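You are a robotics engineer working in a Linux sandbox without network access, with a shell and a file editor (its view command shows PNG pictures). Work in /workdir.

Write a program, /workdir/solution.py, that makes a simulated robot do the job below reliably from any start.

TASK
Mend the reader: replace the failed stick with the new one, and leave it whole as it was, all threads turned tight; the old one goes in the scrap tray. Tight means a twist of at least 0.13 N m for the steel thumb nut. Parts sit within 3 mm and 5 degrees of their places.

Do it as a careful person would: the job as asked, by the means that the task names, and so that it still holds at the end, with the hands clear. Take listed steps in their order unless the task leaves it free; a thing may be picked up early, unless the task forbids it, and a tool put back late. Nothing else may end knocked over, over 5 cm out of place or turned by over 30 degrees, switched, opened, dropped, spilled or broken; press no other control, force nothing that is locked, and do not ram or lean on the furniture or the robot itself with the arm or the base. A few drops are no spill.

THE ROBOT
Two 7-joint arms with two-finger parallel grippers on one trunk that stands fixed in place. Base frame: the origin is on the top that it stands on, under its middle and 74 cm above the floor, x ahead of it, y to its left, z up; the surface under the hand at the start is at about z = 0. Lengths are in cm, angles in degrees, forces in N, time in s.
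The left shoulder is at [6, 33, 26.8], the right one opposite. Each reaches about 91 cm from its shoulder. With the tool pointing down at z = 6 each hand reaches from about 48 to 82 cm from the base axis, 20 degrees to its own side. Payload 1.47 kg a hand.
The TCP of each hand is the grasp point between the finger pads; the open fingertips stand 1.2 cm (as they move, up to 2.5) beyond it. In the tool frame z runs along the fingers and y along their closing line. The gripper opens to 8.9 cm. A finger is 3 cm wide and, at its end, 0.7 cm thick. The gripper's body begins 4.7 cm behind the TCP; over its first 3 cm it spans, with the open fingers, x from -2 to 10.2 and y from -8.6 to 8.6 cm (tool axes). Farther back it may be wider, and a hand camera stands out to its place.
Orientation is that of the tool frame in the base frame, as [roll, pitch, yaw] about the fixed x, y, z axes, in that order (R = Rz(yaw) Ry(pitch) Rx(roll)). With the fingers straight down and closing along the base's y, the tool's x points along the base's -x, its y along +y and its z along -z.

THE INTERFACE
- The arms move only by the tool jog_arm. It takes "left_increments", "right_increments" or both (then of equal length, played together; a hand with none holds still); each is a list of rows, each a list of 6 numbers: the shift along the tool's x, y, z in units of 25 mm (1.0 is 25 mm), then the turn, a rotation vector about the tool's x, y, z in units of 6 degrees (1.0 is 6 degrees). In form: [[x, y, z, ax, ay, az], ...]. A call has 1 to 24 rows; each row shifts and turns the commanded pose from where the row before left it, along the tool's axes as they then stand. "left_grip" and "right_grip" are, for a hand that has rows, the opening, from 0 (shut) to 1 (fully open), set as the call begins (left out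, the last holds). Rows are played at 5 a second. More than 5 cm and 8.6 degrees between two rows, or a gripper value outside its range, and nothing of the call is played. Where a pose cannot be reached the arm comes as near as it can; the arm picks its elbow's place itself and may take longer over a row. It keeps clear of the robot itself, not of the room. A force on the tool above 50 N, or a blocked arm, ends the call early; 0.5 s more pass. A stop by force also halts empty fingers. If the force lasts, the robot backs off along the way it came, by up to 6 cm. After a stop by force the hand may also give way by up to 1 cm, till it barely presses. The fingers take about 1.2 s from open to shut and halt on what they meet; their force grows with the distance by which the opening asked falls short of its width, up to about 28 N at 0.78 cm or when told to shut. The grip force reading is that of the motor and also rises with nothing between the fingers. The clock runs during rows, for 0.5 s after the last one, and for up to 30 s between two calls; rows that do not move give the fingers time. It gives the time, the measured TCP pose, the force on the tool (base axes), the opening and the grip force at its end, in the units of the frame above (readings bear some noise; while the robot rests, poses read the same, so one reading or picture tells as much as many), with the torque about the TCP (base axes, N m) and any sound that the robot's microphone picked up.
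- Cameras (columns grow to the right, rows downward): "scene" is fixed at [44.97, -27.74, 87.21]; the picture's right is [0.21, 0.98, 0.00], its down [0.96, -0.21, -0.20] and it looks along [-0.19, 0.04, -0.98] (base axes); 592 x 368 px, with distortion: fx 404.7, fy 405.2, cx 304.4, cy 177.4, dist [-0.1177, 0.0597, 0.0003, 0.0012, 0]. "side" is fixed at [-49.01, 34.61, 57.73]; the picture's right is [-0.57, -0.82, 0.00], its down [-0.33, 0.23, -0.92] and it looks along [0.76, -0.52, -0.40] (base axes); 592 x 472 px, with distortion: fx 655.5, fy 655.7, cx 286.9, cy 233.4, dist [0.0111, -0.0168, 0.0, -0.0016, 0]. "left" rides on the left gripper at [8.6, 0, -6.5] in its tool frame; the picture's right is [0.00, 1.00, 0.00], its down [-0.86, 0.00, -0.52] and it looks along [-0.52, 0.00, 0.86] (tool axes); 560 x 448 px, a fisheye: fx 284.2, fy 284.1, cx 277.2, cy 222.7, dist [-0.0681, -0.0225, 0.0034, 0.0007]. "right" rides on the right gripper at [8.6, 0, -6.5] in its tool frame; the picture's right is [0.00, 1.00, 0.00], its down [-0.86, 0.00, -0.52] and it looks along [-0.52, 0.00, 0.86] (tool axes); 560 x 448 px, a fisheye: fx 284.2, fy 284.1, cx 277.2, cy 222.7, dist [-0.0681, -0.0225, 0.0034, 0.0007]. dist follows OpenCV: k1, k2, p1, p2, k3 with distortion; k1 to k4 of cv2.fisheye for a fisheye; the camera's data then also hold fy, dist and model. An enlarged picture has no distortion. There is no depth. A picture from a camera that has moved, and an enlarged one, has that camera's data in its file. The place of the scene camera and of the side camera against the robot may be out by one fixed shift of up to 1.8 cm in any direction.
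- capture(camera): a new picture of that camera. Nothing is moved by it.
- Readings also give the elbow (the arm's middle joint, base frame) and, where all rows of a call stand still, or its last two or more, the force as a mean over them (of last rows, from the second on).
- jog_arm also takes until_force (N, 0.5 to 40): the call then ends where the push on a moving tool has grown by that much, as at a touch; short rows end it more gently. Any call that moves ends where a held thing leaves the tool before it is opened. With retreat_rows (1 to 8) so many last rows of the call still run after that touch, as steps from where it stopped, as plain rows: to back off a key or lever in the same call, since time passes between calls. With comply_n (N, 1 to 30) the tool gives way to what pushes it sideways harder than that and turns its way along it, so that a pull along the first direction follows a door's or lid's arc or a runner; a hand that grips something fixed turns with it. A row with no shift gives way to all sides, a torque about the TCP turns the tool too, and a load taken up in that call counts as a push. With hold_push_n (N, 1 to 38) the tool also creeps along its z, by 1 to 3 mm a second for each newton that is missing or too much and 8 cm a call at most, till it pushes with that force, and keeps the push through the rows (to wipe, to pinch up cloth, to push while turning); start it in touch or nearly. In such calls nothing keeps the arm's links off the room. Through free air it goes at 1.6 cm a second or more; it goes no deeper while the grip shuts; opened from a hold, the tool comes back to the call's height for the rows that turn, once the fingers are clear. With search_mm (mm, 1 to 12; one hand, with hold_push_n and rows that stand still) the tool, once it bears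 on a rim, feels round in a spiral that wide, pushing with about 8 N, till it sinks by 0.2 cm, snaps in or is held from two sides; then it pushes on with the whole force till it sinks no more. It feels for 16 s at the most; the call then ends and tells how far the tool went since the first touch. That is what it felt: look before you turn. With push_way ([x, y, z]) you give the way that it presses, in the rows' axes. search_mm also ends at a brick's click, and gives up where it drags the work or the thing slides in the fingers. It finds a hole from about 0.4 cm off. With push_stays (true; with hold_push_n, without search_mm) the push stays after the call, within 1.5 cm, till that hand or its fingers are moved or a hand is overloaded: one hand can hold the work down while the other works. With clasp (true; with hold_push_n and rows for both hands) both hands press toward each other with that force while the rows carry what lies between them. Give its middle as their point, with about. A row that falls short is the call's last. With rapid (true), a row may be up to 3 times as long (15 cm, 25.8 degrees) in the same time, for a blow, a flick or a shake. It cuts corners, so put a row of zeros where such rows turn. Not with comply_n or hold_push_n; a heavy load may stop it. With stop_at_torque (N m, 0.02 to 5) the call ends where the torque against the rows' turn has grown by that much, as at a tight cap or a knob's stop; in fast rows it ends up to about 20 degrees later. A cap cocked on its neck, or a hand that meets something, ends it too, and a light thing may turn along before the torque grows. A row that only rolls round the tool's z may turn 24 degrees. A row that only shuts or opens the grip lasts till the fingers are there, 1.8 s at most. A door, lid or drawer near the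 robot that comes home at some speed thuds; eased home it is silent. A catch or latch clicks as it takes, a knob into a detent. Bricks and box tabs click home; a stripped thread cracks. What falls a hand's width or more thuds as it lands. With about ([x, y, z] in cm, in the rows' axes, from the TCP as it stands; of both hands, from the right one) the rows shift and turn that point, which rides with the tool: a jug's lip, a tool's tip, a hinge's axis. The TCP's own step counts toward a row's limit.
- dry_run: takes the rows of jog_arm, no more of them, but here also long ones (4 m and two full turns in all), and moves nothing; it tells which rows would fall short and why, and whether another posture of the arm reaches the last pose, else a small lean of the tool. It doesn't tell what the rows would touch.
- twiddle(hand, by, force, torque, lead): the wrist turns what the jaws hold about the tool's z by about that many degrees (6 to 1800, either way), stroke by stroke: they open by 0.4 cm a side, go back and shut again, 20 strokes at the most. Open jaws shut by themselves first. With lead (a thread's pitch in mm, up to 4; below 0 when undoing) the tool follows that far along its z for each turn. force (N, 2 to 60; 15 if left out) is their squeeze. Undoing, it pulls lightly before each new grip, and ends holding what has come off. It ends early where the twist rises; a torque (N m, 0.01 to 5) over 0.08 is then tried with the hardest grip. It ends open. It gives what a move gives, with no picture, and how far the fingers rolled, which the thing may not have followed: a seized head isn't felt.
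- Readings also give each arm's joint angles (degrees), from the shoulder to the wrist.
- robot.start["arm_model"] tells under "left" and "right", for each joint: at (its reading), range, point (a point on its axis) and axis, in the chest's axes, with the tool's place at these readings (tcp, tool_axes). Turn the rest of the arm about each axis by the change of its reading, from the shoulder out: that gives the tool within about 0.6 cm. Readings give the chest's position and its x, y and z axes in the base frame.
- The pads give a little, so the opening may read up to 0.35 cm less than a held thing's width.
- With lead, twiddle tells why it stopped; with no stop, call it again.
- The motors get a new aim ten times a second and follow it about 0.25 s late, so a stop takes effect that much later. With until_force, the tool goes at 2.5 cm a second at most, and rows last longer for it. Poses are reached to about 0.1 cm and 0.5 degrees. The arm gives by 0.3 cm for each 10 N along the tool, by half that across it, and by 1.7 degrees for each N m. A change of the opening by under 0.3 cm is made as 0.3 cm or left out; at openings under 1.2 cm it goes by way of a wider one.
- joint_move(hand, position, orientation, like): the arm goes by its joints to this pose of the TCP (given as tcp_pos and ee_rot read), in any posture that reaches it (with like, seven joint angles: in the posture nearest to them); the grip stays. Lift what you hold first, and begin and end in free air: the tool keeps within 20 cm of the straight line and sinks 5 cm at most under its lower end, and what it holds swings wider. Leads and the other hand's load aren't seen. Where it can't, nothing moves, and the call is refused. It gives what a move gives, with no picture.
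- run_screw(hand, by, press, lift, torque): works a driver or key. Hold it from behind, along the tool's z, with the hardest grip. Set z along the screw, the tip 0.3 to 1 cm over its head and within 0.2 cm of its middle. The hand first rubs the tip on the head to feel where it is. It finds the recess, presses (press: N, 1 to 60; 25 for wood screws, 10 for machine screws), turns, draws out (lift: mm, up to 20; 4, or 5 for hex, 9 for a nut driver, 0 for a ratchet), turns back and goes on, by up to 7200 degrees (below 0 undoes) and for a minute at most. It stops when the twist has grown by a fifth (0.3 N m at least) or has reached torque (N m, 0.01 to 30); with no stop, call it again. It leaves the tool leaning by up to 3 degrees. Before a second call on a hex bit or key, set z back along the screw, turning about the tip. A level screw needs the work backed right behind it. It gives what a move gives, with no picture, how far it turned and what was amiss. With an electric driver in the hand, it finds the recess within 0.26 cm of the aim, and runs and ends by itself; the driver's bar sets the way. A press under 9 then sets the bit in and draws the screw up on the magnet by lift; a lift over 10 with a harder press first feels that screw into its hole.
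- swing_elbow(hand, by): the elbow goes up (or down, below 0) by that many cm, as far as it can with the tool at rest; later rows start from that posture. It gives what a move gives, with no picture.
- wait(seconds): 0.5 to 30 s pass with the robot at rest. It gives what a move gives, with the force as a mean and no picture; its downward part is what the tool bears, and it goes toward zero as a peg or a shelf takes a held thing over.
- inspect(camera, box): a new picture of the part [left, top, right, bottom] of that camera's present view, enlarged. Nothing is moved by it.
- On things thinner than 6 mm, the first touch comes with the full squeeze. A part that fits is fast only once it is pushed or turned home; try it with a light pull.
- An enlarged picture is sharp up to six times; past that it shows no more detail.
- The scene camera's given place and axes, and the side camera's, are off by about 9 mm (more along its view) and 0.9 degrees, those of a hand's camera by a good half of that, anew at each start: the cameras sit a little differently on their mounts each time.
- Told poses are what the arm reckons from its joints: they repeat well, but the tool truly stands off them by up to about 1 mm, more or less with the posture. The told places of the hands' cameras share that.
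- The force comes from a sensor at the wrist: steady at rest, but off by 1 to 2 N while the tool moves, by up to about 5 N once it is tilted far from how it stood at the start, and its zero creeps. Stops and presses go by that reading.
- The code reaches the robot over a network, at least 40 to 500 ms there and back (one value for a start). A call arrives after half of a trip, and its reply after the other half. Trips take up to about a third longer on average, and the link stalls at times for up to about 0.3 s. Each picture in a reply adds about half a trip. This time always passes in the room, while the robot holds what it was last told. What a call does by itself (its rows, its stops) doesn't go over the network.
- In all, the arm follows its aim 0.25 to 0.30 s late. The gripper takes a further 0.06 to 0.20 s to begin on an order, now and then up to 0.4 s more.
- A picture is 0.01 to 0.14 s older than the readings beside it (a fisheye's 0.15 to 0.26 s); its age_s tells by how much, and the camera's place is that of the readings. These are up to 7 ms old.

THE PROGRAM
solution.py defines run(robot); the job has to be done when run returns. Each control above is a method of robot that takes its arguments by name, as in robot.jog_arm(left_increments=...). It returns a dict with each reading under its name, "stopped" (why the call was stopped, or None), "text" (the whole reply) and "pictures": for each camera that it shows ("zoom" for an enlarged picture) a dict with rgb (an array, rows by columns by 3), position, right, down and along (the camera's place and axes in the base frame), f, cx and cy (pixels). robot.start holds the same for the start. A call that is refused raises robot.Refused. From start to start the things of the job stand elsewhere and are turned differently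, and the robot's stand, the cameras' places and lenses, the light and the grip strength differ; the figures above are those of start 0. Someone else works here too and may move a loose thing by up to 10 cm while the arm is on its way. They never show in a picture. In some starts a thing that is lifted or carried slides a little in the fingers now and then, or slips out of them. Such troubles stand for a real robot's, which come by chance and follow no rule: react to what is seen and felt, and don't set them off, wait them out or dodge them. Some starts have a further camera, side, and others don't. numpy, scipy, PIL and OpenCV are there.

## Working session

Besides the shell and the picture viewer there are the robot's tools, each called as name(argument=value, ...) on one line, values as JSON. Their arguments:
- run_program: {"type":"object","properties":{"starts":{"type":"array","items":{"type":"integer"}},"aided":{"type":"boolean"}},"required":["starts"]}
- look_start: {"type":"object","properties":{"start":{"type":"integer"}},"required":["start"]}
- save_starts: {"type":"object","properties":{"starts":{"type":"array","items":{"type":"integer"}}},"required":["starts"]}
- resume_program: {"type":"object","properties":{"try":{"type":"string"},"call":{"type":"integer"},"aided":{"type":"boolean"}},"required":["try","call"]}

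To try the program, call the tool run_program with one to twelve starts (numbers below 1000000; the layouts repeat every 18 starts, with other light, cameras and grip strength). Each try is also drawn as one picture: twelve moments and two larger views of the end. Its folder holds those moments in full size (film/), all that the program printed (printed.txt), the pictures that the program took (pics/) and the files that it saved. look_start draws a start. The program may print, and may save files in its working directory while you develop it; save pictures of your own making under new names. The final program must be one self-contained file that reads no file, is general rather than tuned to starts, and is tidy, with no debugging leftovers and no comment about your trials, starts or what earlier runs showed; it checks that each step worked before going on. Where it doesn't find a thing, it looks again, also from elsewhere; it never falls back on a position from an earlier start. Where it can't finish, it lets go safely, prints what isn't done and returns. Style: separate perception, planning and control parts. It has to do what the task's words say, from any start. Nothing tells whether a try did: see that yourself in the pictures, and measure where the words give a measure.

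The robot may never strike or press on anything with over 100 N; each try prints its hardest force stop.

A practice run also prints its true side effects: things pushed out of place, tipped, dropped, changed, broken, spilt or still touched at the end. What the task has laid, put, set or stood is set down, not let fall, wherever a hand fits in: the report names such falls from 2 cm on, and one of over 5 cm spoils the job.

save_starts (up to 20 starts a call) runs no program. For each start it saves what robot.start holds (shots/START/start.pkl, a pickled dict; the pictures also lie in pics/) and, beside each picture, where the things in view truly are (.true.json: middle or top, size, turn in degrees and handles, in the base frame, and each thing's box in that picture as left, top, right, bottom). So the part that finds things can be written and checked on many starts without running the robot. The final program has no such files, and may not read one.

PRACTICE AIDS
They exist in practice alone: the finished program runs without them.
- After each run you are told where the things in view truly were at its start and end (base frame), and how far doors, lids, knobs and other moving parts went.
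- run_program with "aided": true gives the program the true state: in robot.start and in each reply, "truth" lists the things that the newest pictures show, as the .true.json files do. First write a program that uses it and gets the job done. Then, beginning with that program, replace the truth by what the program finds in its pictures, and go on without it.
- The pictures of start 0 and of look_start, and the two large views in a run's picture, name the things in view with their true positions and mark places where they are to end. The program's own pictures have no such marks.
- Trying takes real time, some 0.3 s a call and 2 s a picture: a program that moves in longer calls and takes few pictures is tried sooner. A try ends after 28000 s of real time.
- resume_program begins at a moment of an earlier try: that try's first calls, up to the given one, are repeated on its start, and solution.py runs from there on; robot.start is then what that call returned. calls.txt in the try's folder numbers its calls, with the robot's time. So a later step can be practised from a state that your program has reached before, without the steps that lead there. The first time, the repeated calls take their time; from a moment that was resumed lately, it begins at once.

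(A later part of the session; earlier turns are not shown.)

```bash
cd /workdir && cat src/27_world.py src/30_arms.py src/33_planner.py
```

```text
Place = collections.namedtuple("Place", "parent offset cost", defaults=[0.0])    # where a part may be put


class World:
    """Where everything is.  Each thing stands on the table or rides on another thing or a hand."""

    def __init__(self):
        self.places = {}

    def put(self, name, pose, parent=None):
        """Notes a thing's pose, given in its parent's frame if it has one."""
        self.places[name] = parent, pose

    def move(self, name, pose):
        """Notes a thing's pose in the base frame; it keeps its parent."""
        parent = self.parent(name)
        self.put(name, pose if parent is None else inverse(self.pose(parent)) @ pose, parent)

    def at(self, place):
        parent, offset = place[:2]
        return offset if parent is None else self.pose(parent) @ offset

    def pose(self, name):
        return self.at(self.places[name])

    def knows(self, name):
        return name in self.places and (self.parent(name) is None or self.knows(self.parent(name)))

    def parent(self, name):
        return self.places[name][0]

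    def offset(self, name):
        return self.places[name][1]

    def riders(self, name):
        return [rider for rider, (parent, _) in self.places.items() if parent == name]

    def root(self, name):
        parent = self.parent(name)
        return name if parent is None else self.root(parent)

    def things(self, without=()):
        return [name for name in self.places if name in SHAPES and name not in without and self.knows(name)]

    def shape(self, name):
        """A thing's shape together with all that rides on it."""
        whole = copy.deepcopy(SHAPES[name])
        for rider in self.riders(name):
            whole.add(SHAPES[rider], self.offset(rider))
        return whole

    def solids(self, without=()):
        return [solid.moved(self.pose(name)) for name in self.things(without) for solid in SHAPES[name].solids]


class Floor:
    """A map of the table from above: where it is bare and how high the other things may stand."""

    SLOPE, LOW_THINGS, TALL_THINGS = 2.6, 11.5, 27.0

    def __init__(self):
        self.grid = Grid((-12, -85), (80, 60), 0.4)
        self.forget()

    def forget(self):
        self.known = np.zeros(self.grid.shape, bool)
        self.clutter = np.zeros(self.grid.shape, bool)
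        self.heights = np.zeros(self.grid.shape, np.float32)

    def update(self, view, world):
        """Takes in what an overhead view shows of the table between the known things."""
        grid = self.grid
        colours, seen = grid.picture(view, 0.0)
        hidden = np.zeros(grid.shape, np.uint8)
        for name in world.things():
            corners = carry(world.pose(name), SHAPES[name].corners())
            cast = view.eye + (corners - view.eye) * view.eye[2] / (view.eye[2] - corners[:, 2:])
            grid.fill(hidden, np.vstack([corners, cast]), 1)
        seen &= grid.grown(hidden, 1.6) == 0
        near = seen & (np.linalg.norm(grid.points() - place_of(world.pose("reader")), axis=2) < 22)
        if near.sum() < 500:
            return
        marked, bright = self.marks(colours, near)
        filled = grid.closed(marked & seen, 8) & bright & seen      # blank paper between printed marks
        closed = grid.closed(marked & seen | filled, 2.8)
        self.clutter[seen] = closed[seen]
        self.known |= seen
        paper = cv2.GaussianBlur(filled.astype(np.float32), (0, 0), 3.5 / grid.step) > 0.5
        limit = np.where(grid.grown(paper, 4) > 0, self.TALL_THINGS, self.LOW_THINGS)
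        heights = np.minimum(self.clutter * (1.5 + self.SLOPE * self.depth(self.clutter)), limit)
        self.heights[seen] = heights[seen]

    def marks(self, colours, near):
        """Which cells look like neither table nor mat, and which are bright."""
        logs = np.log(colours + 12)
        warmth, greenness = logs[..., 0] - logs[..., 2], logs[..., 1] - logs[..., [0, 2]].mean(2)
        warmth = warmth - np.percentile(warmth[near], 55)
        greenness = greenness - np.median(greenness[near])
        light = logs.mean(2) - np.percentile(logs.mean(2)[near], 35)
        strokes = cv2.morphologyEx(light.astype(np.float32), cv2.MORPH_BLACKHAT, self.grid.disc(1.2))
        marked = (warmth > 0.2) | (warmth < -0.62) | (np.abs(greenness) > 0.12) | (light < -0.8) | (strokes > 0.17)
        return marked, (light > 0.1) & (np.abs(warmth) < 0.2)

    def least_known(self, middle):
        """Places about the middle, those first near which the most is unseen."""
        places = Grid(middle - 30, middle + 31, 15).points().reshape(-1, 3)
        distances = np.linalg.norm(places - middle, axis=1)
        unseen = self.grid.read(cv2.blur((~self.known).astype(np.float32), (45, 45)), places)
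        return [places[k] for k in np.argsort(distances / 60 - np.sqrt(np.maximum(unseen, 0))) if distances[k] < 35]

    def block(self, points):
        """Notes that something stands under these points."""
        layer = np.zeros(self.grid.shape, np.float32)
        self.grid.fill(layer, points, 1)
        self.clutter |= layer > 0

    def depth(self, mask):
        """How far each cell lies inside the mask."""
        return self.grid.step * cv2.distanceTransform(mask.astype(np.uint8), cv2.DIST_L2, 5)

    def terrain(self, world, without=()):
        """The height of all that stands on the table."""
        heights = self.heights.copy()
        for name in world.things(without):
            if world.root(name) not in HANDS:
                corners, layer = carry(world.pose(name), SHAPES[name].corners()), np.zeros_like(heights)
                self.grid.fill(layer, corners, corners[:, 2].max())
                heights = np.maximum(heights, layer)
        return heights


# ======================================================================================
# Planning
# ======================================================================================

# The robot as spheres.  Arm: (joint, {joint: cm along its axis}, radius).  Others: (x, y, z, radius).
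COLUMN = [(0, {0: -24}, 6.3), (0, {0: -16}, 5.3), (0, {0: -8}, 5.6)]
UPPER_ARM = [(0, {}, 5.3), (0, {1: 7.5}, 5.3), (0, {1: 7.5, 2: 10}, 5.3), (0, {2: 12}, 5.3), (0, {2: 20}, 5.0)]
FOREARM = [(2, {}, 5.0), (3, {}, 5.0), (3, {3: -6.5}, 5.0), (4, {4: -34, 3: -5}, 5.0), (4, {4: -29}, 5.0),
           (4, {4: -22}, 4.7), (4, {4: -15}, 4.7), (4, {4: -8, 5: -5}, 4.0)]
WRIST = [(4, {5: -6.5}, 4.5), (4, {}, 4.7), (6, {6: -9}, 4.5), (6, {6: -3}, 4.3)]
HAND = np.array([(0, 0, -11, 5.3), (0, 0, -5.5, 5.5), (0, 0, 0, 2.5), (9.3, 0, -8.6, 2.8), (-4.5, 0, -10.6, 2.8)])
MAST = np.array([(0, 0, 4, 5.5), (4.5, 0, 9.3, 3.5), (-7, 0, 9.3, 4.5)]
                + [(-0.22 * (z - 10), 0, z, 2.8) for z in range(12, 66, 5)] + [(-12, 0, 74, 12)])
HAND_BODY = np.unique(np.vstack([box_edges(box, 2.5) for box in hand_boxes(4.0)[4:-1]]), axis=0)


def gaps(first, second):
    """The least gap between two sets of spheres (..., n, 4) and (..., m, 4)."""
    first, second = first[..., :, None, :], second[..., None, :, :]
    between_middles = np.linalg.norm(first[..., :3] - second[..., :3], axis=-1)
    return (between_middles - first[..., 3] - second[..., 3]).min((-1, -2))


def tightness(room, enough, none):
    """A cost that is 0 with enough room, 1 with none, and grows on from there."""
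    return np.maximum((enough - room) / (enough - none), 0) ** 2


class Chain:
    """An arm's kinematics, for many postures (n, 7) at once."""

    def __init__(self, model, chest):
        self.at, (self.low, self.high) = np.array(model["at"]), np.array(model["range"]).T
        self.points = np.array(model["point"]) + chest
        self.axes = unit(np.array(model["axis"]))
        self.side = np.sign(self.axes[0, 2])    # one arm is the other's mirror image
        self.tool = shift(*(np.array(model["tcp"]) + chest))
        self.tool[:3, :3] = Rotation.from_matrix(np.transpose(model["tool_axes"])).as_matrix()
        self.shoulder = self.points[0]

    def forward(self, joints):
        """The tool poses, and a point and an axis for each joint."""
        pose = np.tile(np.eye(4), (len(joints), 1, 1))
        points, axes = [], []
        for point, axis, angles in zip(self.points, self.axes, np.radians(joints - self.at).T):
            points.append(pose[:, :3, :3] @ point + pose[:, :3, 3])
            axes.append(pose[:, :3, :3] @ axis)
            cross = np.cross(np.eye(3), axis)
            link = np.tile(np.eye(4), (len(joints), 1, 1))
            link[:, :3, :3] += np.multiply.outer(np.sin(angles), cross)
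            link[:, :3, :3] += np.multiply.outer(1 - np.cos(angles), cross @ cross)
            link[:, :3, 3] = point - link[:, :3, :3] @ point
            pose = pose @ link
        return pose @ self.tool, np.stack(points, 1), np.stack(axes, 1)

    @staticmethod
    def jacobian(tools, points, axes):
        return np.concatenate([np.cross(axes, tools[:, None, :3, 3] - points) / 25, axes], 2).transpose(0, 2, 1)

    def solve(self, joints, goals, steps, free=False):
        """Moves the postures toward the goals; also gives how far they miss, in cm.

        free: the joints may pass their limits on the way, as when a posture is sought afresh.
        """
        for step in range(steps + 1):
            tools, points, axes = self.forward(joints)
            turns = Rotation.from_matrix(goals[:, :3, :3] @ tools[:, :3, :3].transpose(0, 2, 1)).as_rotvec()
            errors = np.c_[(goals[:, :3, 3] - tools[:, :3, 3]) / 25, turns]
            if step == steps:
                return joints, 25 * np.linalg.norm(errors, axis=1)
            rates = self.jacobian(tools, points, axes)
            if not free:
                rates = rates * ramp(np.minimum(joints - self.low, self.high - joints), -3, 12)[:, None] ** 0.5
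            square = rates @ rates.transpose(0, 2, 1) + 1e-3 * np.eye(6)
            change = np.degrees(rates.transpose(0, 2, 1) @ np.linalg.solve(square, errors[..., None]))[..., 0]
            joints = joints + change * np.minimum(1, 35 / (np.abs(change).max(1, keepdims=True) + 1e-9))
            joints = wrap(joints - 2) + 2 if free else np.clip(joints, self.low, self.high)

    def seeds(self, goals, count, random):
        """Postures, elbow up, from which to seek each goal: (goals, count, 7)."""
        bearing = np.degrees(np.arctan2(*(goals[:, 1::-1, 3] - self.shoulder[1::-1]).T))
        seeds = random.uniform([-50, -30, -70, 60, -175, -40, -175], [50, 60, 70, 165, 175, 110, 175],
                               (len(goals), count, 7))
        seeds[:, ::2, 4] /= 4
        seeds[..., 0] += self.side * bearing[:, None]
        return seeds

    def spheres(self, tools, points, axes):
        arm = [np.c_[points[:, joint] + sum(self.side * length * axes[:, k] for k, length in along.items()),
                     np.full(len(tools), radius)] for joint, along, radius in COLUMN + UPPER_ARM + FOREARM + WRIST]
        hand = [np.c_[tools[:, :3, :3] @ sphere[:3] + tools[:, :3, 3], np.full(len(tools), sphere[3])]
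                for sphere in HAND]
        return np.stack(arm + hand, 1)

    def body(self, joints):
        return self.spheres(*self.forward(np.array([joints], float)))[0]


def sweeps(shoulder, starts, goals, count):
    """Paths from starts to goals that arc about the shoulder: (2, n, count, 4, 4).

    The first set spins the tool the shorter way against the arm, the second the other way.
    """
    def polar(poses):
        x, y = (poses[:, :2, 3] - shoulder[:2]).T
        return np.c_[np.hypot(x, y), np.degrees(np.arctan2(y, x)), poses[:, 2, 3]]

    def heading(poses):
        return np.degrees(np.arctan2(poses[:, 1, 0], poses[:, 0, 0]))

    def about_z(angles):
        return Rotation.from_rotvec(np.outer(np.radians(angles), [0, 0, 1]))

    first, change = polar(starts), polar(goals) - polar(starts)
    short = wrap(heading(goals) - heading(starts) - change[:, 1])
    begin, end = Rotation.from_matrix(starts[:, :3, :3]), Rotation.from_matrix(goals[:, :3, :3])
    lean = ((about_z(change[:, 1] + short) * begin).inv() * end).as_rotvec()
    paths = np.tile(np.eye(4), (2, len(starts), count, 1, 1))
    for k, share in enumerate(np.linspace(0, 1, count)):
        radius, bearing, z = (first + share * change).T
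        paths[:, :, k, :3, 3] = np.c_[shoulder[0] + radius * np.cos(np.radians(bearing)),
                                      shoulder[1] + radius * np.sin(np.radians(bearing)), z]
        for way, spin in enumerate((short, short - np.where(short > 0, 360, -360))):
            rotation = about_z(share * (change[:, 1] + spin)) * begin * Rotation.from_rotvec(share * lean)
            paths[way, :, k, :3, :3] = rotation.as_matrix()
    return paths


def lifted(poses, height):
    """The poses, raised to this height where they are lower."""
    poses = np.array(poses)
    poses[..., 2, 3] = np.maximum(poses[..., 2, 3], height)
    return poses


def hand_gap(first, first_opening, second, second_opening):
    """The least distance between two hands, near enough."""
    def one_way(pose, opening, other, other_opening):
        points = carry(inverse(other) @ pose, hand_points(opening))
        return min(Solid.box(*box).distance(points).min() for box in hand_boxes(other_opening))

    return min(one_way(first, first_opening, second, second_opening),
               one_way(second, second_opening, first, first_opening))


class Planner:
    """Chooses hands, postures and paths.  A cost under 2 is easy, one over 10 is not to be tried."""

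    JUMP, IMPOSSIBLE = 3.0, 25.0    # the costs of a move by joints, and beyond which nothing is tried
    SAFE_HEIGHT = 34.0              # over everything on the table
    STRAY_HEIGHT = 2.4              # of a loose thing that may have been moved unseen

    def __init__(self, arms, world, floor):
        self.arms, self.world, self.floor = arms, world, floor
        self.random = np.random.default_rng(0)
        self.ground = self.wide_ground = None
        self.refresh()
        self.resting = {hand: arms[hand].chain.body(self.postures(hand, [self.rest_pose(hand)], MAST)[0][0])
                        for hand in HANDS}

    def refresh(self):
        terrain = self.floor.terrain(self.world)
        self.ground, self.wide_ground = self.floor.grid.grown(terrain, 0.8), self.floor.grid.grown(terrain, 4)

    def rest_pose(self, hand):
        """Behind the shoulder, where neither the arm nor its shoulder is in the way."""
        chain = self.arms[hand].chain
        return (shift(*chain.shoulder[:2], self.SAFE_HEIGHT) @ turn(z=-150 * chain.side) @ shift(33)
                @ pointing_down(0))

    def obstacles(self, hand, other_at_rest=True):
        other = self.arms[other_hand(hand)]
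        return np.vstack([MAST, self.resting[other.name] if other_at_rest else other.chain.body(other.joints)])

    def cost(self, hand, joints, obstacles, swing=0.0):
        """How awkward each posture is; swing is the roll that the wrist must have to spare."""
        chain, grid = self.arms[hand].chain, self.floor.grid
        tools, points, axes = chain.forward(joints)
        room = np.minimum(joints - chain.low, chain.high - joints)
        room[:, 6] -= swing
        rates = chain.jacobian(tools, points, axes)
        agility = np.sqrt(np.abs(np.linalg.eigvalsh(rates @ rates.transpose(0, 2, 1))[:, 0]))
        spheres = chain.spheres(tools, points, axes)
        trunk, moving = np.split(spheres, [len(COLUMN + UPPER_ARM)], 1)
        limb = moving[:, :-len(HAND)]
        body = np.einsum("nij,pj->npi", tools[:, :3, :3], HAND_BODY) + tools[:, None, :3, 3]
        over_ground = np.minimum((limb[..., 2] - limb[..., 3] - grid.read(self.wide_ground, limb)).min(1),
                                 (body[..., 2] - grid.read(self.ground, body)).min(1))
        return (2 * tightness(room, 20, 3).sum(1) + 10 * tightness(room, 4, 0).sum(1)
                + 2 * tightness(agility, 0.25, 0.08)
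                + 4 * tightness(gaps(spheres[:, len(COLUMN):], obstacles), 4, 0)
                + 4 * tightness(gaps(moving[:, len(FOREARM):], trunk), 4, 0)
                + 3 * tightness(over_ground, 2, -1)
                + 0.4 * (joints[:, 2] / 90) ** 2
                + 5 * ramp(np.abs(joints[:, 4]), 70, 120) + 4 * ramp(joints[:, 5], 18, -6))   # the wrist would flip

    def postures(self, hand, goals, obstacles, swing=0.0, count=20):
        """The best posture for each goal, and its cost."""
        chain, goals = self.arms[hand].chain, np.array(goals)
        seeds = chain.seeds(goals, count, self.random).reshape(-1, 7)
        joints, misses = chain.solve(seeds, np.repeat(goals, count, 0), 14, free=True)
        costs = (self.cost(hand, joints, obstacles, swing) + 100 * ramp(misses, 0.2, 1)).reshape(-1, count)
        best = costs.argmin(1)
        return joints.reshape(-1, count, 7)[np.arange(len(goals)), best], costs.min(1)

    def ease_of(self, tools):
        """The cost of each tool pose for the hand that reaches it better."""
        return np.min([self.postures(hand, tools, self.obstacles(hand))[1] for hand in HANDS], 0)

    def follow(self, hand, joints, paths, obstacles, swing=0.0):
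        """The cost of following each path (n, count, 4, 4) from each posture, and the postures at the end."""
        chain, worst = self.arms[hand].chain, np.zeros(len(joints))
        begin = self.cost(hand, joints, obstacles)
        for k in range(paths.shape[1]):
            joints, misses = chain.solve(joints, paths[:, k], 3)
            on_the_way = 0.6 * (self.cost(hand, joints, obstacles) - begin) + 100 * ramp(misses, 0.5, 1.5)
            worst = np.maximum(worst, on_the_way)
        return np.maximum(worst, self.cost(hand, joints, obstacles, swing)), joints

    def onward(self, hand, joints, starts, goals, swing=0.0):
        """The cost of going on from each start, in that posture, to its goal, over the low things."""
        paths = sweeps(self.arms[hand].chain.shoulder, lifted(starts, 10), lifted(goals, 10), 10)
        paths = np.concatenate([paths, np.broadcast_to(goals[:, None], (2, len(goals), 1, 4, 4))], 2)
        costs, _ = self.follow(hand, np.tile(joints, (2, 1)), np.concatenate(paths), self.obstacles(hand), swing)
        return costs.reshape(2, -1).min(0)

    def choose_visit(self, tools, hands=HANDS, swing=0.0, goals=None, goal_swing=0.0, extra=0.0):
        """The hand and the index of the best of these tool poses.

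        goals: for each tool pose, the tool poses one of which has to be reached next, with their costs.
        """
        self.refresh()
        tools, choices = np.array(tools), []
        for hand in hands:
            arm = self.arms[hand]
            joints, costs = self.postures(hand, tools, self.obstacles(hand), swing)
            costs = costs + extra + 0.6 * ramp(np.abs(joints - arm.joints).max(1), 30, 180)
            costs += 0.8 * (arm.at_rest and not self.arms[other_hand(hand)].at_rest)
            for index in np.argsort(costs)[:6]:
                later = 0.0
                if goals is not None and costs[index] < self.IMPOSSIBLE:
                    later = self.goal_costs(hand, joints[index], tools[index], *goals(index), goal_swing).min()
                choices.append((costs[index] + later, hand, index))
        cost, hand, index = min(choices)
        if cost > self.IMPOSSIBLE:
            raise Unreachable("no hand reaches there")
        return hand, index

    def goal_costs(self, hand, joints, start, goals, extra, swing):
        count = len(goals)
        costs = self.onward(hand, np.tile(joints, (count, 1)), np.tile(start, (count, 1, 1)), goals, swing)
        if costs.min() > 2 * self.JUMP:
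            costs = np.minimum(costs, self.postures(hand, goals, self.obstacles(hand), swing)[1] + 2 * self.JUMP)
        return costs + extra

    def choose_goal(self, hand, goals, extra=0.0, swing=0.0):
        """The index of the tool pose that this hand goes on to best."""
        self.refresh()
        arm = self.arms[hand]
        costs = self.goal_costs(hand, arm.joints, arm.pose, np.array(goals), extra, swing)
        if costs.min() > self.IMPOSSIBLE:
            raise Unreachable(f"the {hand} hand doesn't reach there")
        return costs.argmin()

    def choose_pair(self, holds, works):
        """The holding hand and the indices of the best pair among two lists of (pose, opening, cost)."""
        self.refresh()
        postures = {}
        for hand in HANDS:
            chain, column = self.arms[hand].chain, self.resting[other_hand(hand)][:len(COLUMN) + 1]
            for role, options in (("hold", holds), ("work", works)):
                joints, costs = self.postures(hand, [option[0] for option in options], np.vstack([MAST, column]))
                postures[hand, role] = chain.spheres(*chain.forward(joints)), costs + [o[2] for o in options]
        ranked = []
        for hand in HANDS:
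            (first, first_costs), (second, second_costs) = postures[hand, "hold"], postures[other_hand(hand), "work"]
            limb = -len(HAND)
            room = np.minimum(gaps(first[:, None, :limb], second[None]), gaps(first[:, None], second[None, :, :limb]))
            costs = first_costs[:, None] + second_costs[None] + 4 * tightness(room, 4, 0)
            ranked += [(cost, hand, *pair) for pair, cost in np.ndenumerate(costs)]
        best = (self.IMPOSSIBLE,)
        for cost, hand, hold, work in sorted(ranked):
            if cost >= best[0]:
                break
            gap = hand_gap(*holds[hold][:2], *works[work][:2])
            best = min(best, (cost + 6 * tightness(gap, 1.8, 0.7), hand, hold, work))
        if len(best) == 1:
            raise Failure("the hands can't work there together")
        return best[1:]

    def calibration_poses(self, hand, reader):
        """Five tool poses over the reader, spread in roll and place, that the hand reaches with ease."""
        self.refresh()
        outward = place_of(reader)[:2] - self.arms[hand].chain.shoulder[:2]
        reach = np.linalg.norm(outward)
        middle = place_of(reader)[:2] + outward / reach * np.clip(np.clip(reach, 34, 60) - reach, -8, 8)
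        pattern = [shift(y=aside) @ pointing_down(roll) for roll, aside in ((-60, 0), (-10, 6), (0, 0), (10, -6), (60, 0))]
        bearing = np.degrees(np.arctan2(outward[1], outward[0]))
        sets = np.array([[flat(*middle, 14, bearing + azimuth) @ pose for pose in pattern] for azimuth in (0, -45, 45)])
        costs = self.postures(hand, np.concatenate(sets), self.obstacles(hand))[1].reshape(len(sets), -1)
        return sets[(costs.max(1) + [0, 0.5, 0.5]).argmin()]

    def clear_height(self, hand, path):
        """The tool height at which the hand and its load pass over all things along the path."""
        points = [hand_points(self.arms[hand].opening)]
        for name in self.world.riders(hand):
            points += [carry(self.world.offset(name), points) for points in (SHAPES[name].points, SHAPES[name].corners())]
        points = np.einsum("nij,pj->npi", path[:, :3, :3], np.vstack(points))
        ground = np.maximum(self.floor.grid.read(self.ground, points + path[:, None, :3, 3]), self.STRAY_HEIGHT)
        return (ground - points[..., 2]).max() + 1.0

    def station(self, hand, pose):
        """An upright tool pose high over this one, at an easy distance from the shoulder."""
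        shoulder = self.arms[hand].chain.shoulder[:2]
        outward = pose[:2, 3] - shoulder
        place = shoulder + unit(outward) * np.clip(np.linalg.norm(outward), 30, 48)
        return shift(*place, self.SAFE_HEIGHT) @ pointing_down(yaw_of(pose))

    def approach(self, hand, goal, swing=0.0):
        """The station over a goal, the posture there that leads to the goal's best, and the cost of that."""
        obstacles, station = self.obstacles(hand, other_at_rest=False), self.station(hand, goal)
        posture, cost = self.postures(hand, [goal], obstacles, swing, count=60)
        way_up = sweeps(self.arms[hand].chain.shoulder, goal[None], station[None], 16)[0]
        return station, self.follow(hand, posture, way_up, obstacles)[1][0], cost[0]

    def route(self, hand, goal, then, swing=0.0):
        """The best path to the goal after which the pose `then` can follow, and its cost."""
        self.refresh()
        arm, shoulder = self.arms[hand], self.arms[hand].chain.shoulder
        arcs = []
        for way, direct in enumerate(sweeps(shoulder, arm.pose[None], goal[None], 50)[:, 0]):
            least = self.clear_height(hand, direct)
            arcs += [sweeps(shoulder, lifted([arm.pose], height), lifted([goal], height), 37)[way, 0]
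                     for height in (least, least + 10, self.SAFE_HEIGHT + 8)]
        paths = np.array([[*arc[::2], (arc[-1] + goal) / 2, goal, then] for arc in arcs])
        costs, _ = self.follow(hand, np.tile(arm.joints, (len(paths), 1)), paths,
                               self.obstacles(hand, other_at_rest=False), swing)
        costs += np.tile([0, 0.7, 1.4], 2) + np.repeat([0, 0.5], 3)
        arc = arcs[costs.argmin()]
        length, angle = np.sum([apart(*pair) for pair in zip(arc, arc[1:])], 0)
        rows = max(length / 3.2, angle / 7)
        arc = arc[::next((skip for skip in (36, 18, 12, 9, 6, 4, 3, 2) if 36 / skip >= rows), 1)]
        return [arc[0], *arc, arc[-1], goal], costs.min() + 8 * ramp(length, 60, 100)
```

```bash
cd /workdir && cat src/36_grasps.py src/40_arm.py
```

```text
Grasp = collections.namedtuple("Grasp", "height width opening back tilts")
NUT_GRASP = Grasp(height=0.33, width=2.1, opening=3.2, back=0.0, tilts=(0,))
STICK_GRASP = Grasp(height=0.18, width=2.2, opening=3.2, back=0.0, tilts=(0, -14, 14))
GRASPS = {"hood": Grasp(height=1.1, width=4.8, opening=6.2, back=0.0, tilts=(0, -18, 18)),
          "heat sink": Grasp(height=0.25, width=4.4, opening=6.0, back=0.0, tilts=(0, -14, 14)),
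          "plug": Grasp(height=0.22, width=1.47, opening=2.6, back=0.35, tilts=(0, -15, 15)),
          "first nut": NUT_GRASP, "second nut": NUT_GRASP, "old stick": STICK_GRASP, "new stick": STICK_GRASP}
FINGER_HALF_WIDTH = 1.5


def grasp_pose(grasp, azimuth, tilt):
    """The tool in a part's frame: jaws across the azimuth, the fingers' lowest corner at the grasp's height."""
    height = grasp.height + FINGER_HALF_WIDTH * np.sin(np.radians(abs(tilt)))
    return shift(-grasp.back, 0, height) @ pointing_down(azimuth, tilt) @ shift(z=-finger_reach(grasp.width))


def grasps_of(name, azimuths=(0, 180)):
    """The ways to hold a part, each with a cost."""
    grasp = GRASPS[name]
    return [(grasp_pose(grasp, azimuth, tilt), 1.0 * (tilt != 0) + abs(wrap(2 * azimuth)) / 100)
            for azimuth in azimuths for tilt in grasp.tilts]


def clear_of_table(tools, poses):
    """Whether each tool can bring its load to that pose, or near enough to let it go there."""
    def lowest(points):
        return (tools[:, 2, :3] @ points.T).min(1) + tools[:, 2, 3]

    return (lowest(HAND_BODY) > 0.8) & (lowest(finger_points(2.0)) > poses[:, 2, 3] - 1.15)


def fallen_grasps(name, pose, solids, random):
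    """The ways to hold a part that lies anyhow among these solids: (spin of the part, grasp, cost)."""
    grasp, shape = GRASPS[name], SHAPES[name]
    if shape.repeat:
        headings = list(itertools.product((0,), (0, 180), (0, -15, 15, -30, 30)))
    else:
        level = np.degrees(np.arctan2(pose[2, 1], pose[2, 0]))
        headings = list(itertools.product(level + np.arange(0, 360, 30), (0,), range(-180, 180, 15)))
    spots = np.array(list(itertools.product(np.linspace(-2.2, 2.2, 5) if shape.repeat else (0,),   # along the part
                                            (0, -1.1, 1.1), (0.55, 0.35, 0.2, 0))))     # across the pad, and up it
    spot_costs = 0.5 * np.abs(spots[:, :2]).sum(1) + 4 * tightness(spots[:, 2], 0.45, 0)
    waist, tip = shape.corners()[:, 2].max() / 2, finger_reach(grasp.width)
    fingers = np.vstack([finger_points(grasp.opening), finger_points(grasp.width)])
    fingers = fingers[fingers[:, 2] > tip - 3]

    def room(tools, points):
        points = np.einsum("nij,pj->npi", tools[:, :3, :3], points) + tools[:, None, :3, 3]
        return np.min([points[..., 2]] + [solid.distance(points) for solid in solids], axis=(0, 2))

    options = []
    for spin, azimuth, tilt in headings:
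        frame, heading = pose @ turn(z=spin), pointing_down(azimuth, tilt)
        lean, roll = 180 - lean_of(frame @ heading), abs(frame[2, 1])
        if lean < 66 and roll < 0.65:
            grasps = np.array([shift(along, 0, waist) @ heading @ shift(across, 0, up - tip) for along, across, up in spots])
            gaps = np.minimum(room(frame @ grasps, fingers), room(frame @ grasps, HAND_BODY) - 0.6)
            costs = spot_costs + 3 * tightness(gaps, 0.35, 0.05) + 100 * (gaps < 0.05) + random.uniform(0, 0.7, len(gaps))
            if costs.min() < 100:
                options.append((turn(z=spin), grasps[costs.argmin()],
                                costs.min() + lean / 60 + 2 * roll + abs(tilt) / 30 * bool(shape.repeat)))
    if not options:
        raise Failure(f"the fingers can't get at the {name} where it lies")
    return options


def presses(spot, sides, tilts):
    """Ways to put shut fingers on a spot of the reader, the wrist leaning to a side: (tool, opening, cost)."""
    tip = np.array([(x, y, finger_reach(0)) for x in (-FINGER_HALF_WIDTH, FINGER_HALF_WIDTH) for y in (-0.7, 0.7)])
    fingers, options = finger_points(0), []
    for side, tilt, azimuth in itertools.product(sides, tilts, range(0, 360, 45)):
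        pose = turn(z=side) @ turn(y=tilt) @ pointing_down(azimuth)
        corners = carry(pose, tip)
        lowest = corners[corners[:, 2] < corners[:, 2].min() + 0.01].mean(0)
        pose = shift(*(spot - lowest)) @ pose
        if min(solid.distance(carry(pose, fingers)).min() for solid in SHAPES["reader"].solids[1:]) > 0.25:
            options.append((pose, 0.0, (tilt - tilts[0]) / 30 + 0.4 * (azimuth % 90 != 0)))
    return options


def stick_presses():
    """Ways to hold the reader down by its stick, leaning away from the plug."""
    top = SEATS["old stick"][2, 3] + STICK_HEIGHT
    return [(pose, opening, cost + 0.6 * (x - 1.8)) for x in (1.8, 2.9)
            for pose, opening, cost in presses((x, 0, top), (-70, -35, 0, 35, 70), (18, 27, 36))]


def plate_presses():
    """Ways to hold the reader down by a corner of its plate, leaning away from the bay."""
    return [press for end, edge in itertools.product((-1, 1), (-1, 1))
            for press in presses((8.5 * end, 2.2 * edge, PLATE_TOP),
                                 edge * (90 - end * np.array([0, 45, 90])), (10, 20, 30))]


class Parking:
    """Finds places on the bare table for the parts that come off."""

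    def __init__(self, arms, world, floor):
        self.world, self.floor = world, floor
        self.shoulders = np.array([arm.chain.shoulder[:2] for arm in arms.values()])

    @staticmethod
    def footprint(name):
        reach = GRASPS[name].opening / 2 + 1.2
        fingers = box_edges(((-1.6, 1.6), (-reach, reach), (0, 0)), 1.5)
        corners = SHAPES[name].corners()
        body = box_edges([(low, high) for low, high in zip(corners.min(0), corners.max(0) * [1, 1, 0])], 1.5)
        return np.unique(np.vstack([fingers, body]), axis=0)

    def ranked(self, name, blocked):
        """All poses with room for the part, the best first, and their costs."""
        grid, reader = self.floor.grid, self.world.pose("reader")
        room = self.floor.depth(blocked == 0)
        places = Grid(place_of(reader) - 38, place_of(reader) + 38, 1.5).points().reshape(-1, 3)
        places = places[grid.read(room, places) > 2]
        reach = np.linalg.norm(places[:, None, :2] - self.shoulders, axis=2)
        far = (0.05 * np.linalg.norm(places - place_of(reader), axis=1)
               + 2 * (tightness(reach, 28, 20) + tightness(reach, 60, 70)).min(1))
        poses, costs = [], []
        for yaw in range(-180, 180, 15 if SHAPES[name].repeat else 60):
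            rotation = turn(z=yaw_of(reader) + yaw)
            gap = grid.read(room, places[:, None] + carry(rotation, self.footprint(name))).min(1)
            poses += [shift(*place) @ rotation for place in places[gap > 0.7]]
            costs += list((far + 2 * tightness(gap, 3, 0.7) + abs(yaw) / 300)[gap > 0.7])
        if not poses:
            raise Failure(f"there is no room to put the {name} down")
        order = np.argsort(costs)
        return np.array(poses)[order], np.array(costs)[order]

    def places(self, name, count=50):
        """A spread of good places for a part that leave room for the covers still to come off."""
        floor = self.floor
        blocked = (~floor.known | floor.clutter | (floor.terrain(self.world) > 0)).astype(np.float32)
        for later in ("heat sink", "hood"):
            if later != name and self.world.parent(later) == "reader":
                best = self.ranked(later, blocked)[0][0]
                floor.grid.fill(blocked, carry(best, 1.08 * SHAPES[later].corners()), 1)
        poses, costs = self.ranked(name, blocked)
        chosen, left = [], np.ones(len(poses), bool)
        while left.any() and len(chosen) < count:
            chosen.append(left.argmax())
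            offsets = poses - poses[chosen[-1]]
            left &= (np.linalg.norm(offsets[:, :2, 3], axis=1) > 5) | (np.linalg.norm(offsets[:, :2, 0], axis=1) > 0.7)
        return [Place(None, poses[k], costs[k]) for k in chosen]


# ======================================================================================
# Control
# ======================================================================================

STILL, UP = np.zeros(6), np.array([0.0, 0.0, 1.0])


class Arm:
    """One arm with its gripper and camera.

    pose is where the tool is read to be.  aim is where it was told to be, which is what rows start from;
    the two differ by the arm's give while it is strained by a push or pull.
    """

    ROW_UNITS, FULL_OPENING = np.array([2.5, 2.5, 2.5, 6, 6, 6]), 8.9

    def __init__(self, robot, name, world):
        self.robot, self.name, self.world = robot, name, world
        self.chain = Chain(robot.start["arm_model"][name], robot.start["chest position"])
        self.camera = Camera(robot, name)
        self.at_rest = self.strained = False
        self.read(robot.start)
        self.aim, self.free_force = self.pose, self.force
        self.mount = inverse(self.pose) @ self.camera.first.pose

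    def read(self, reply):
        self.pose = shift(*reply[f"{self.name}_tcp_pos"])
        self.pose[:3, :3] = Rotation.from_euler("xyz", reply[f"{self.name}_ee_rot"], degrees=True).as_matrix()
        self.joints = np.array(reply[f"{self.name}_joint angles"])
        self.force, self.torque = np.array(reply[f"{self.name}_force"]), np.array(reply[f"{self.name}_wrist_torque"])
        self.opening = reply[f"{self.name}_grip_width"]
        self.heard = reply.get("heard")
        self.world.put(self.name, self.pose)

    @property
    def load(self):
        """The name of the part in the fingers, if any."""
        return next(iter(self.world.riders(self.name)), None)

    def call(self, control, **arguments):
        try:
            reply = getattr(self.robot, control)(**arguments)
        except self.robot.Refused as refusal:
            raise Failure(f"the robot refused a move ({refusal})") from refusal
        self.read(reply)
        return reply["stopped"]

    def jog(self, steps, opening=None, **options):
        """Plays steps along the tool's axes; gives the reason if they were cut short."""
        options[f"{self.name}_increments"] = (np.array(steps) / self.ROW_UNITS).tolist()
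        if opening is not None:
            options[f"{self.name}_grip"] = float(np.clip(opening / self.FULL_OPENING, 0, 1))
        stopped = self.call("jog_arm", **options)
        self.track(functools.reduce(nudge, steps, self.aim), stopped)
        return stopped

    def track(self, aim, stopped):
        """Notes the aim after a move.  The tool stands a little off it by chance, so readings count in part."""
        if self.strained and not stopped:
            self.aim = aim
        elif not stopped and self.is_at(aim, 0.16, 0.8):
            self.aim = nudge(aim, 0.3 * between(aim, self.pose))
        else:
            self.aim = self.pose
        self.feel_load(stopped)

    def feel_load(self, stopped):
        """Raises Dropped if the fingers have closed where the load was."""
        name = self.load
        if name and stopped:
            self.call("wait", seconds=0.6)
        if name and abs(self.opening - GRASPS[name].width) > 0.4:
            pose = self.world.pose(name)
            self.world.put(name, flat(*place_of(pose)[:2], 0, yaw_of(pose)))
            self.strained = False
            self.grip(GRASPS[name].opening)
            raise Dropped(f"the {name} slipped out of the fingers")

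    def grip(self, opening):
        self.jog([STILL], opening)

    def glide(self, poses, pace=3.5, opening=None, **options):
        """Goes straight through the poses at so many cm a row; a pose given twice is a short halt."""
        steps, here = [], self.aim
        for pose in poses:
            distance, angle = apart(here, pose)
            count = int(max(distance / pace, angle / 7.5)) + 1
            way, rotation = (place_of(pose) - place_of(here)) / count, between(here, pose)[3:] / count
            for _ in range(count):
                steps.append(np.r_[way @ here[:3, :3], rotation])
                here = nudge(here, steps[-1])
        steps.append(STILL)
        for first in range(0, len(steps), 24):
            stopped = self.jog(steps[first:first + 24], opening, **options)
            if stopped:
                return stopped
        return None

    def is_at(self, pose, distance=0.6, angle=2.5):
        return bool(np.all(np.less(apart(self.pose, pose), (distance, angle))))

    def move(self, *poses, pace=3.5):
        """Goes through free air."""
        stopped = self.glide(poses, pace)
        if stopped or not self.is_at(poses[-1], 1.5, 5):
            raise Failure(f"the {self.name} arm did not get there ({stopped or 'out of reach'})")

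    def settle(self, pose):
        """Goes to a nearby pose and makes up for the small errors of the move."""
        for _ in range(3):
            if np.any(np.greater(apart(self.aim, pose), (0.035, 0.25))):
                self.move(pose, pace=1.5)

    def feel(self, pose, force, pace):
        """Goes toward a pose until it touches something; tells whether it did."""
        return self.glide([pose], pace, until_force=force) is not None

    def rise(self, height, pace=1.5):
        self.move(raised(self.aim, height), pace=pace)

    def jump(self, pose, posture):
        """Goes by the joints, which can change the arm's posture; tells whether the robot found a way."""
        angles = Rotation.from_matrix(pose[:3, :3]).as_euler("xyz", degrees=True)
        try:
            stopped = self.call("joint_move", hand=self.name, position=place_of(pose).tolist(),
                                orientation=angles.tolist(), like=np.asarray(posture).tolist())
        except Failure:
            return False
        self.track(pose, stopped)
        return not stopped

    def step_along(self, way, length):
        return np.r_[length * way @ self.pose[:3, :3], 0, 0, 0]

    @property
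    def push(self):
        """The force on the tool, less what was read when it was last known to be free."""
        return self.force - self.free_force

    def zero_force(self):
        self.free_force = self.force

    def urge(self, way, limit, travel):
        """Pushes or pulls bit by bit; true once it clicks or has come so far with little force."""
        start, self.strained = place_of(self.pose), True
        for _ in range(30):
            stopped = self.jog([self.step_along(way, 0.07)] * 2 + [STILL])
            resistance = -self.push @ way
            if self.heard:
                return True
            if stopped or resistance > limit or (place_of(self.pose) - start) @ way > travel:
                return not stopped and resistance < 4
        return False

    def bear(self, force):
        """Leans on what it touches until the tool bears this force; tells whether it does."""
        start, self.strained = place_of(self.pose), True
        for _ in range(14):
            surplus = self.push - force
            if np.linalg.norm(surplus) < 2.5:
                return True
            step = self.step_along(unit(surplus), min(0.013 * np.linalg.norm(surplus), 0.14))
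            if self.jog([step, step, STILL]) or np.linalg.norm(place_of(self.pose) - start) > 0.8:
                break
        return False

    def ease(self):
        """Takes the strain off the tool without moving it."""
        self.glide([self.pose], 0.3)
        self.strained = False

    def wiggle(self):
        """Circles on what it touches, pressing lightly, so that a part finds its hole."""
        pressed, self.strained = raised(self.aim, -0.2), True
        rings = np.vstack([polygon(0, 0, radius, 8) for radius in (0.15, 0.26)])
        self.glide([pressed] + [shift(x, y) @ pressed for x, y in rings] + [pressed])
        self.ease()


class Mover:
    """Brings the hands from place to place."""

    def __init__(self, robot):
        self.world, self.floor = World(), Floor()
        self.arms = {hand: Arm(robot, hand, self.world) for hand in HANDS}
        self.planner = Planner(self.arms, self.world, self.floor)

    def travel(self, arm, goal, then=None, swing=0.0):
        """Goes over all things to the goal, in a posture from which the pose `then` can follow."""
        then = goal if then is None else then
        arm.at_rest = False
        for attempt in range(3):
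            path, cost = self.planner.route(arm.name, goal, then, swing)
            station, posture, least = self.planner.approach(arm.name, then, swing)
            if attempt or cost > least + self.planner.JUMP * (2 if arm.load else 1):
                self.regroup(arm, station, posture)
                path, _ = self.planner.route(arm.name, goal, then, swing)
            if self.follow(arm, path):
                return
        raise Failure(f"the {arm.name} arm finds no way there")

    @staticmethod
    def follow(arm, path):
        if arm.is_at(path[-1], 0.15, 0.6):
            return True
        return not arm.glide(path, 2.2 if arm.load else 3.5) and arm.is_at(path[-1])

    def regroup(self, arm, station, posture):
        """Goes up, and by the joints to a posture high over the table."""
        above = self.planner.station(arm.name, arm.pose)
        self.follow(arm, self.planner.route(arm.name, above, above)[0])
        if not arm.jump(station, posture):
            arm.jump(*self.planner.approach(arm.name, above)[:2])
            if not arm.jump(station, posture):
                self.follow(arm, self.planner.route(arm.name, station, station)[0])
                arm.jump(station, posture)

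    def rest(self, arm):
        if not arm.at_rest:
            self.travel(arm, self.planner.rest_pose(arm.name))
            arm.at_rest = True

    def use(self, hand):
        """Gets the other arm out of the way."""
        self.rest(self.arms[other_hand(hand)])
        return self.arms[hand]

    def hover_over(self, place, height, azimuths=range(0, 360, 45)):
        """Brings an empty hand over a place, its camera toward one of the azimuths; gives its arm."""
        tools = [shift(*place[:2], height) @ pointing_down(azimuth) for azimuth in azimuths]
        hand, index = self.planner.choose_visit(tools, [hand for hand in HANDS if not self.arms[hand].load])
        arm = self.use(hand)
        self.travel(arm, tools[index])
        return arm
```

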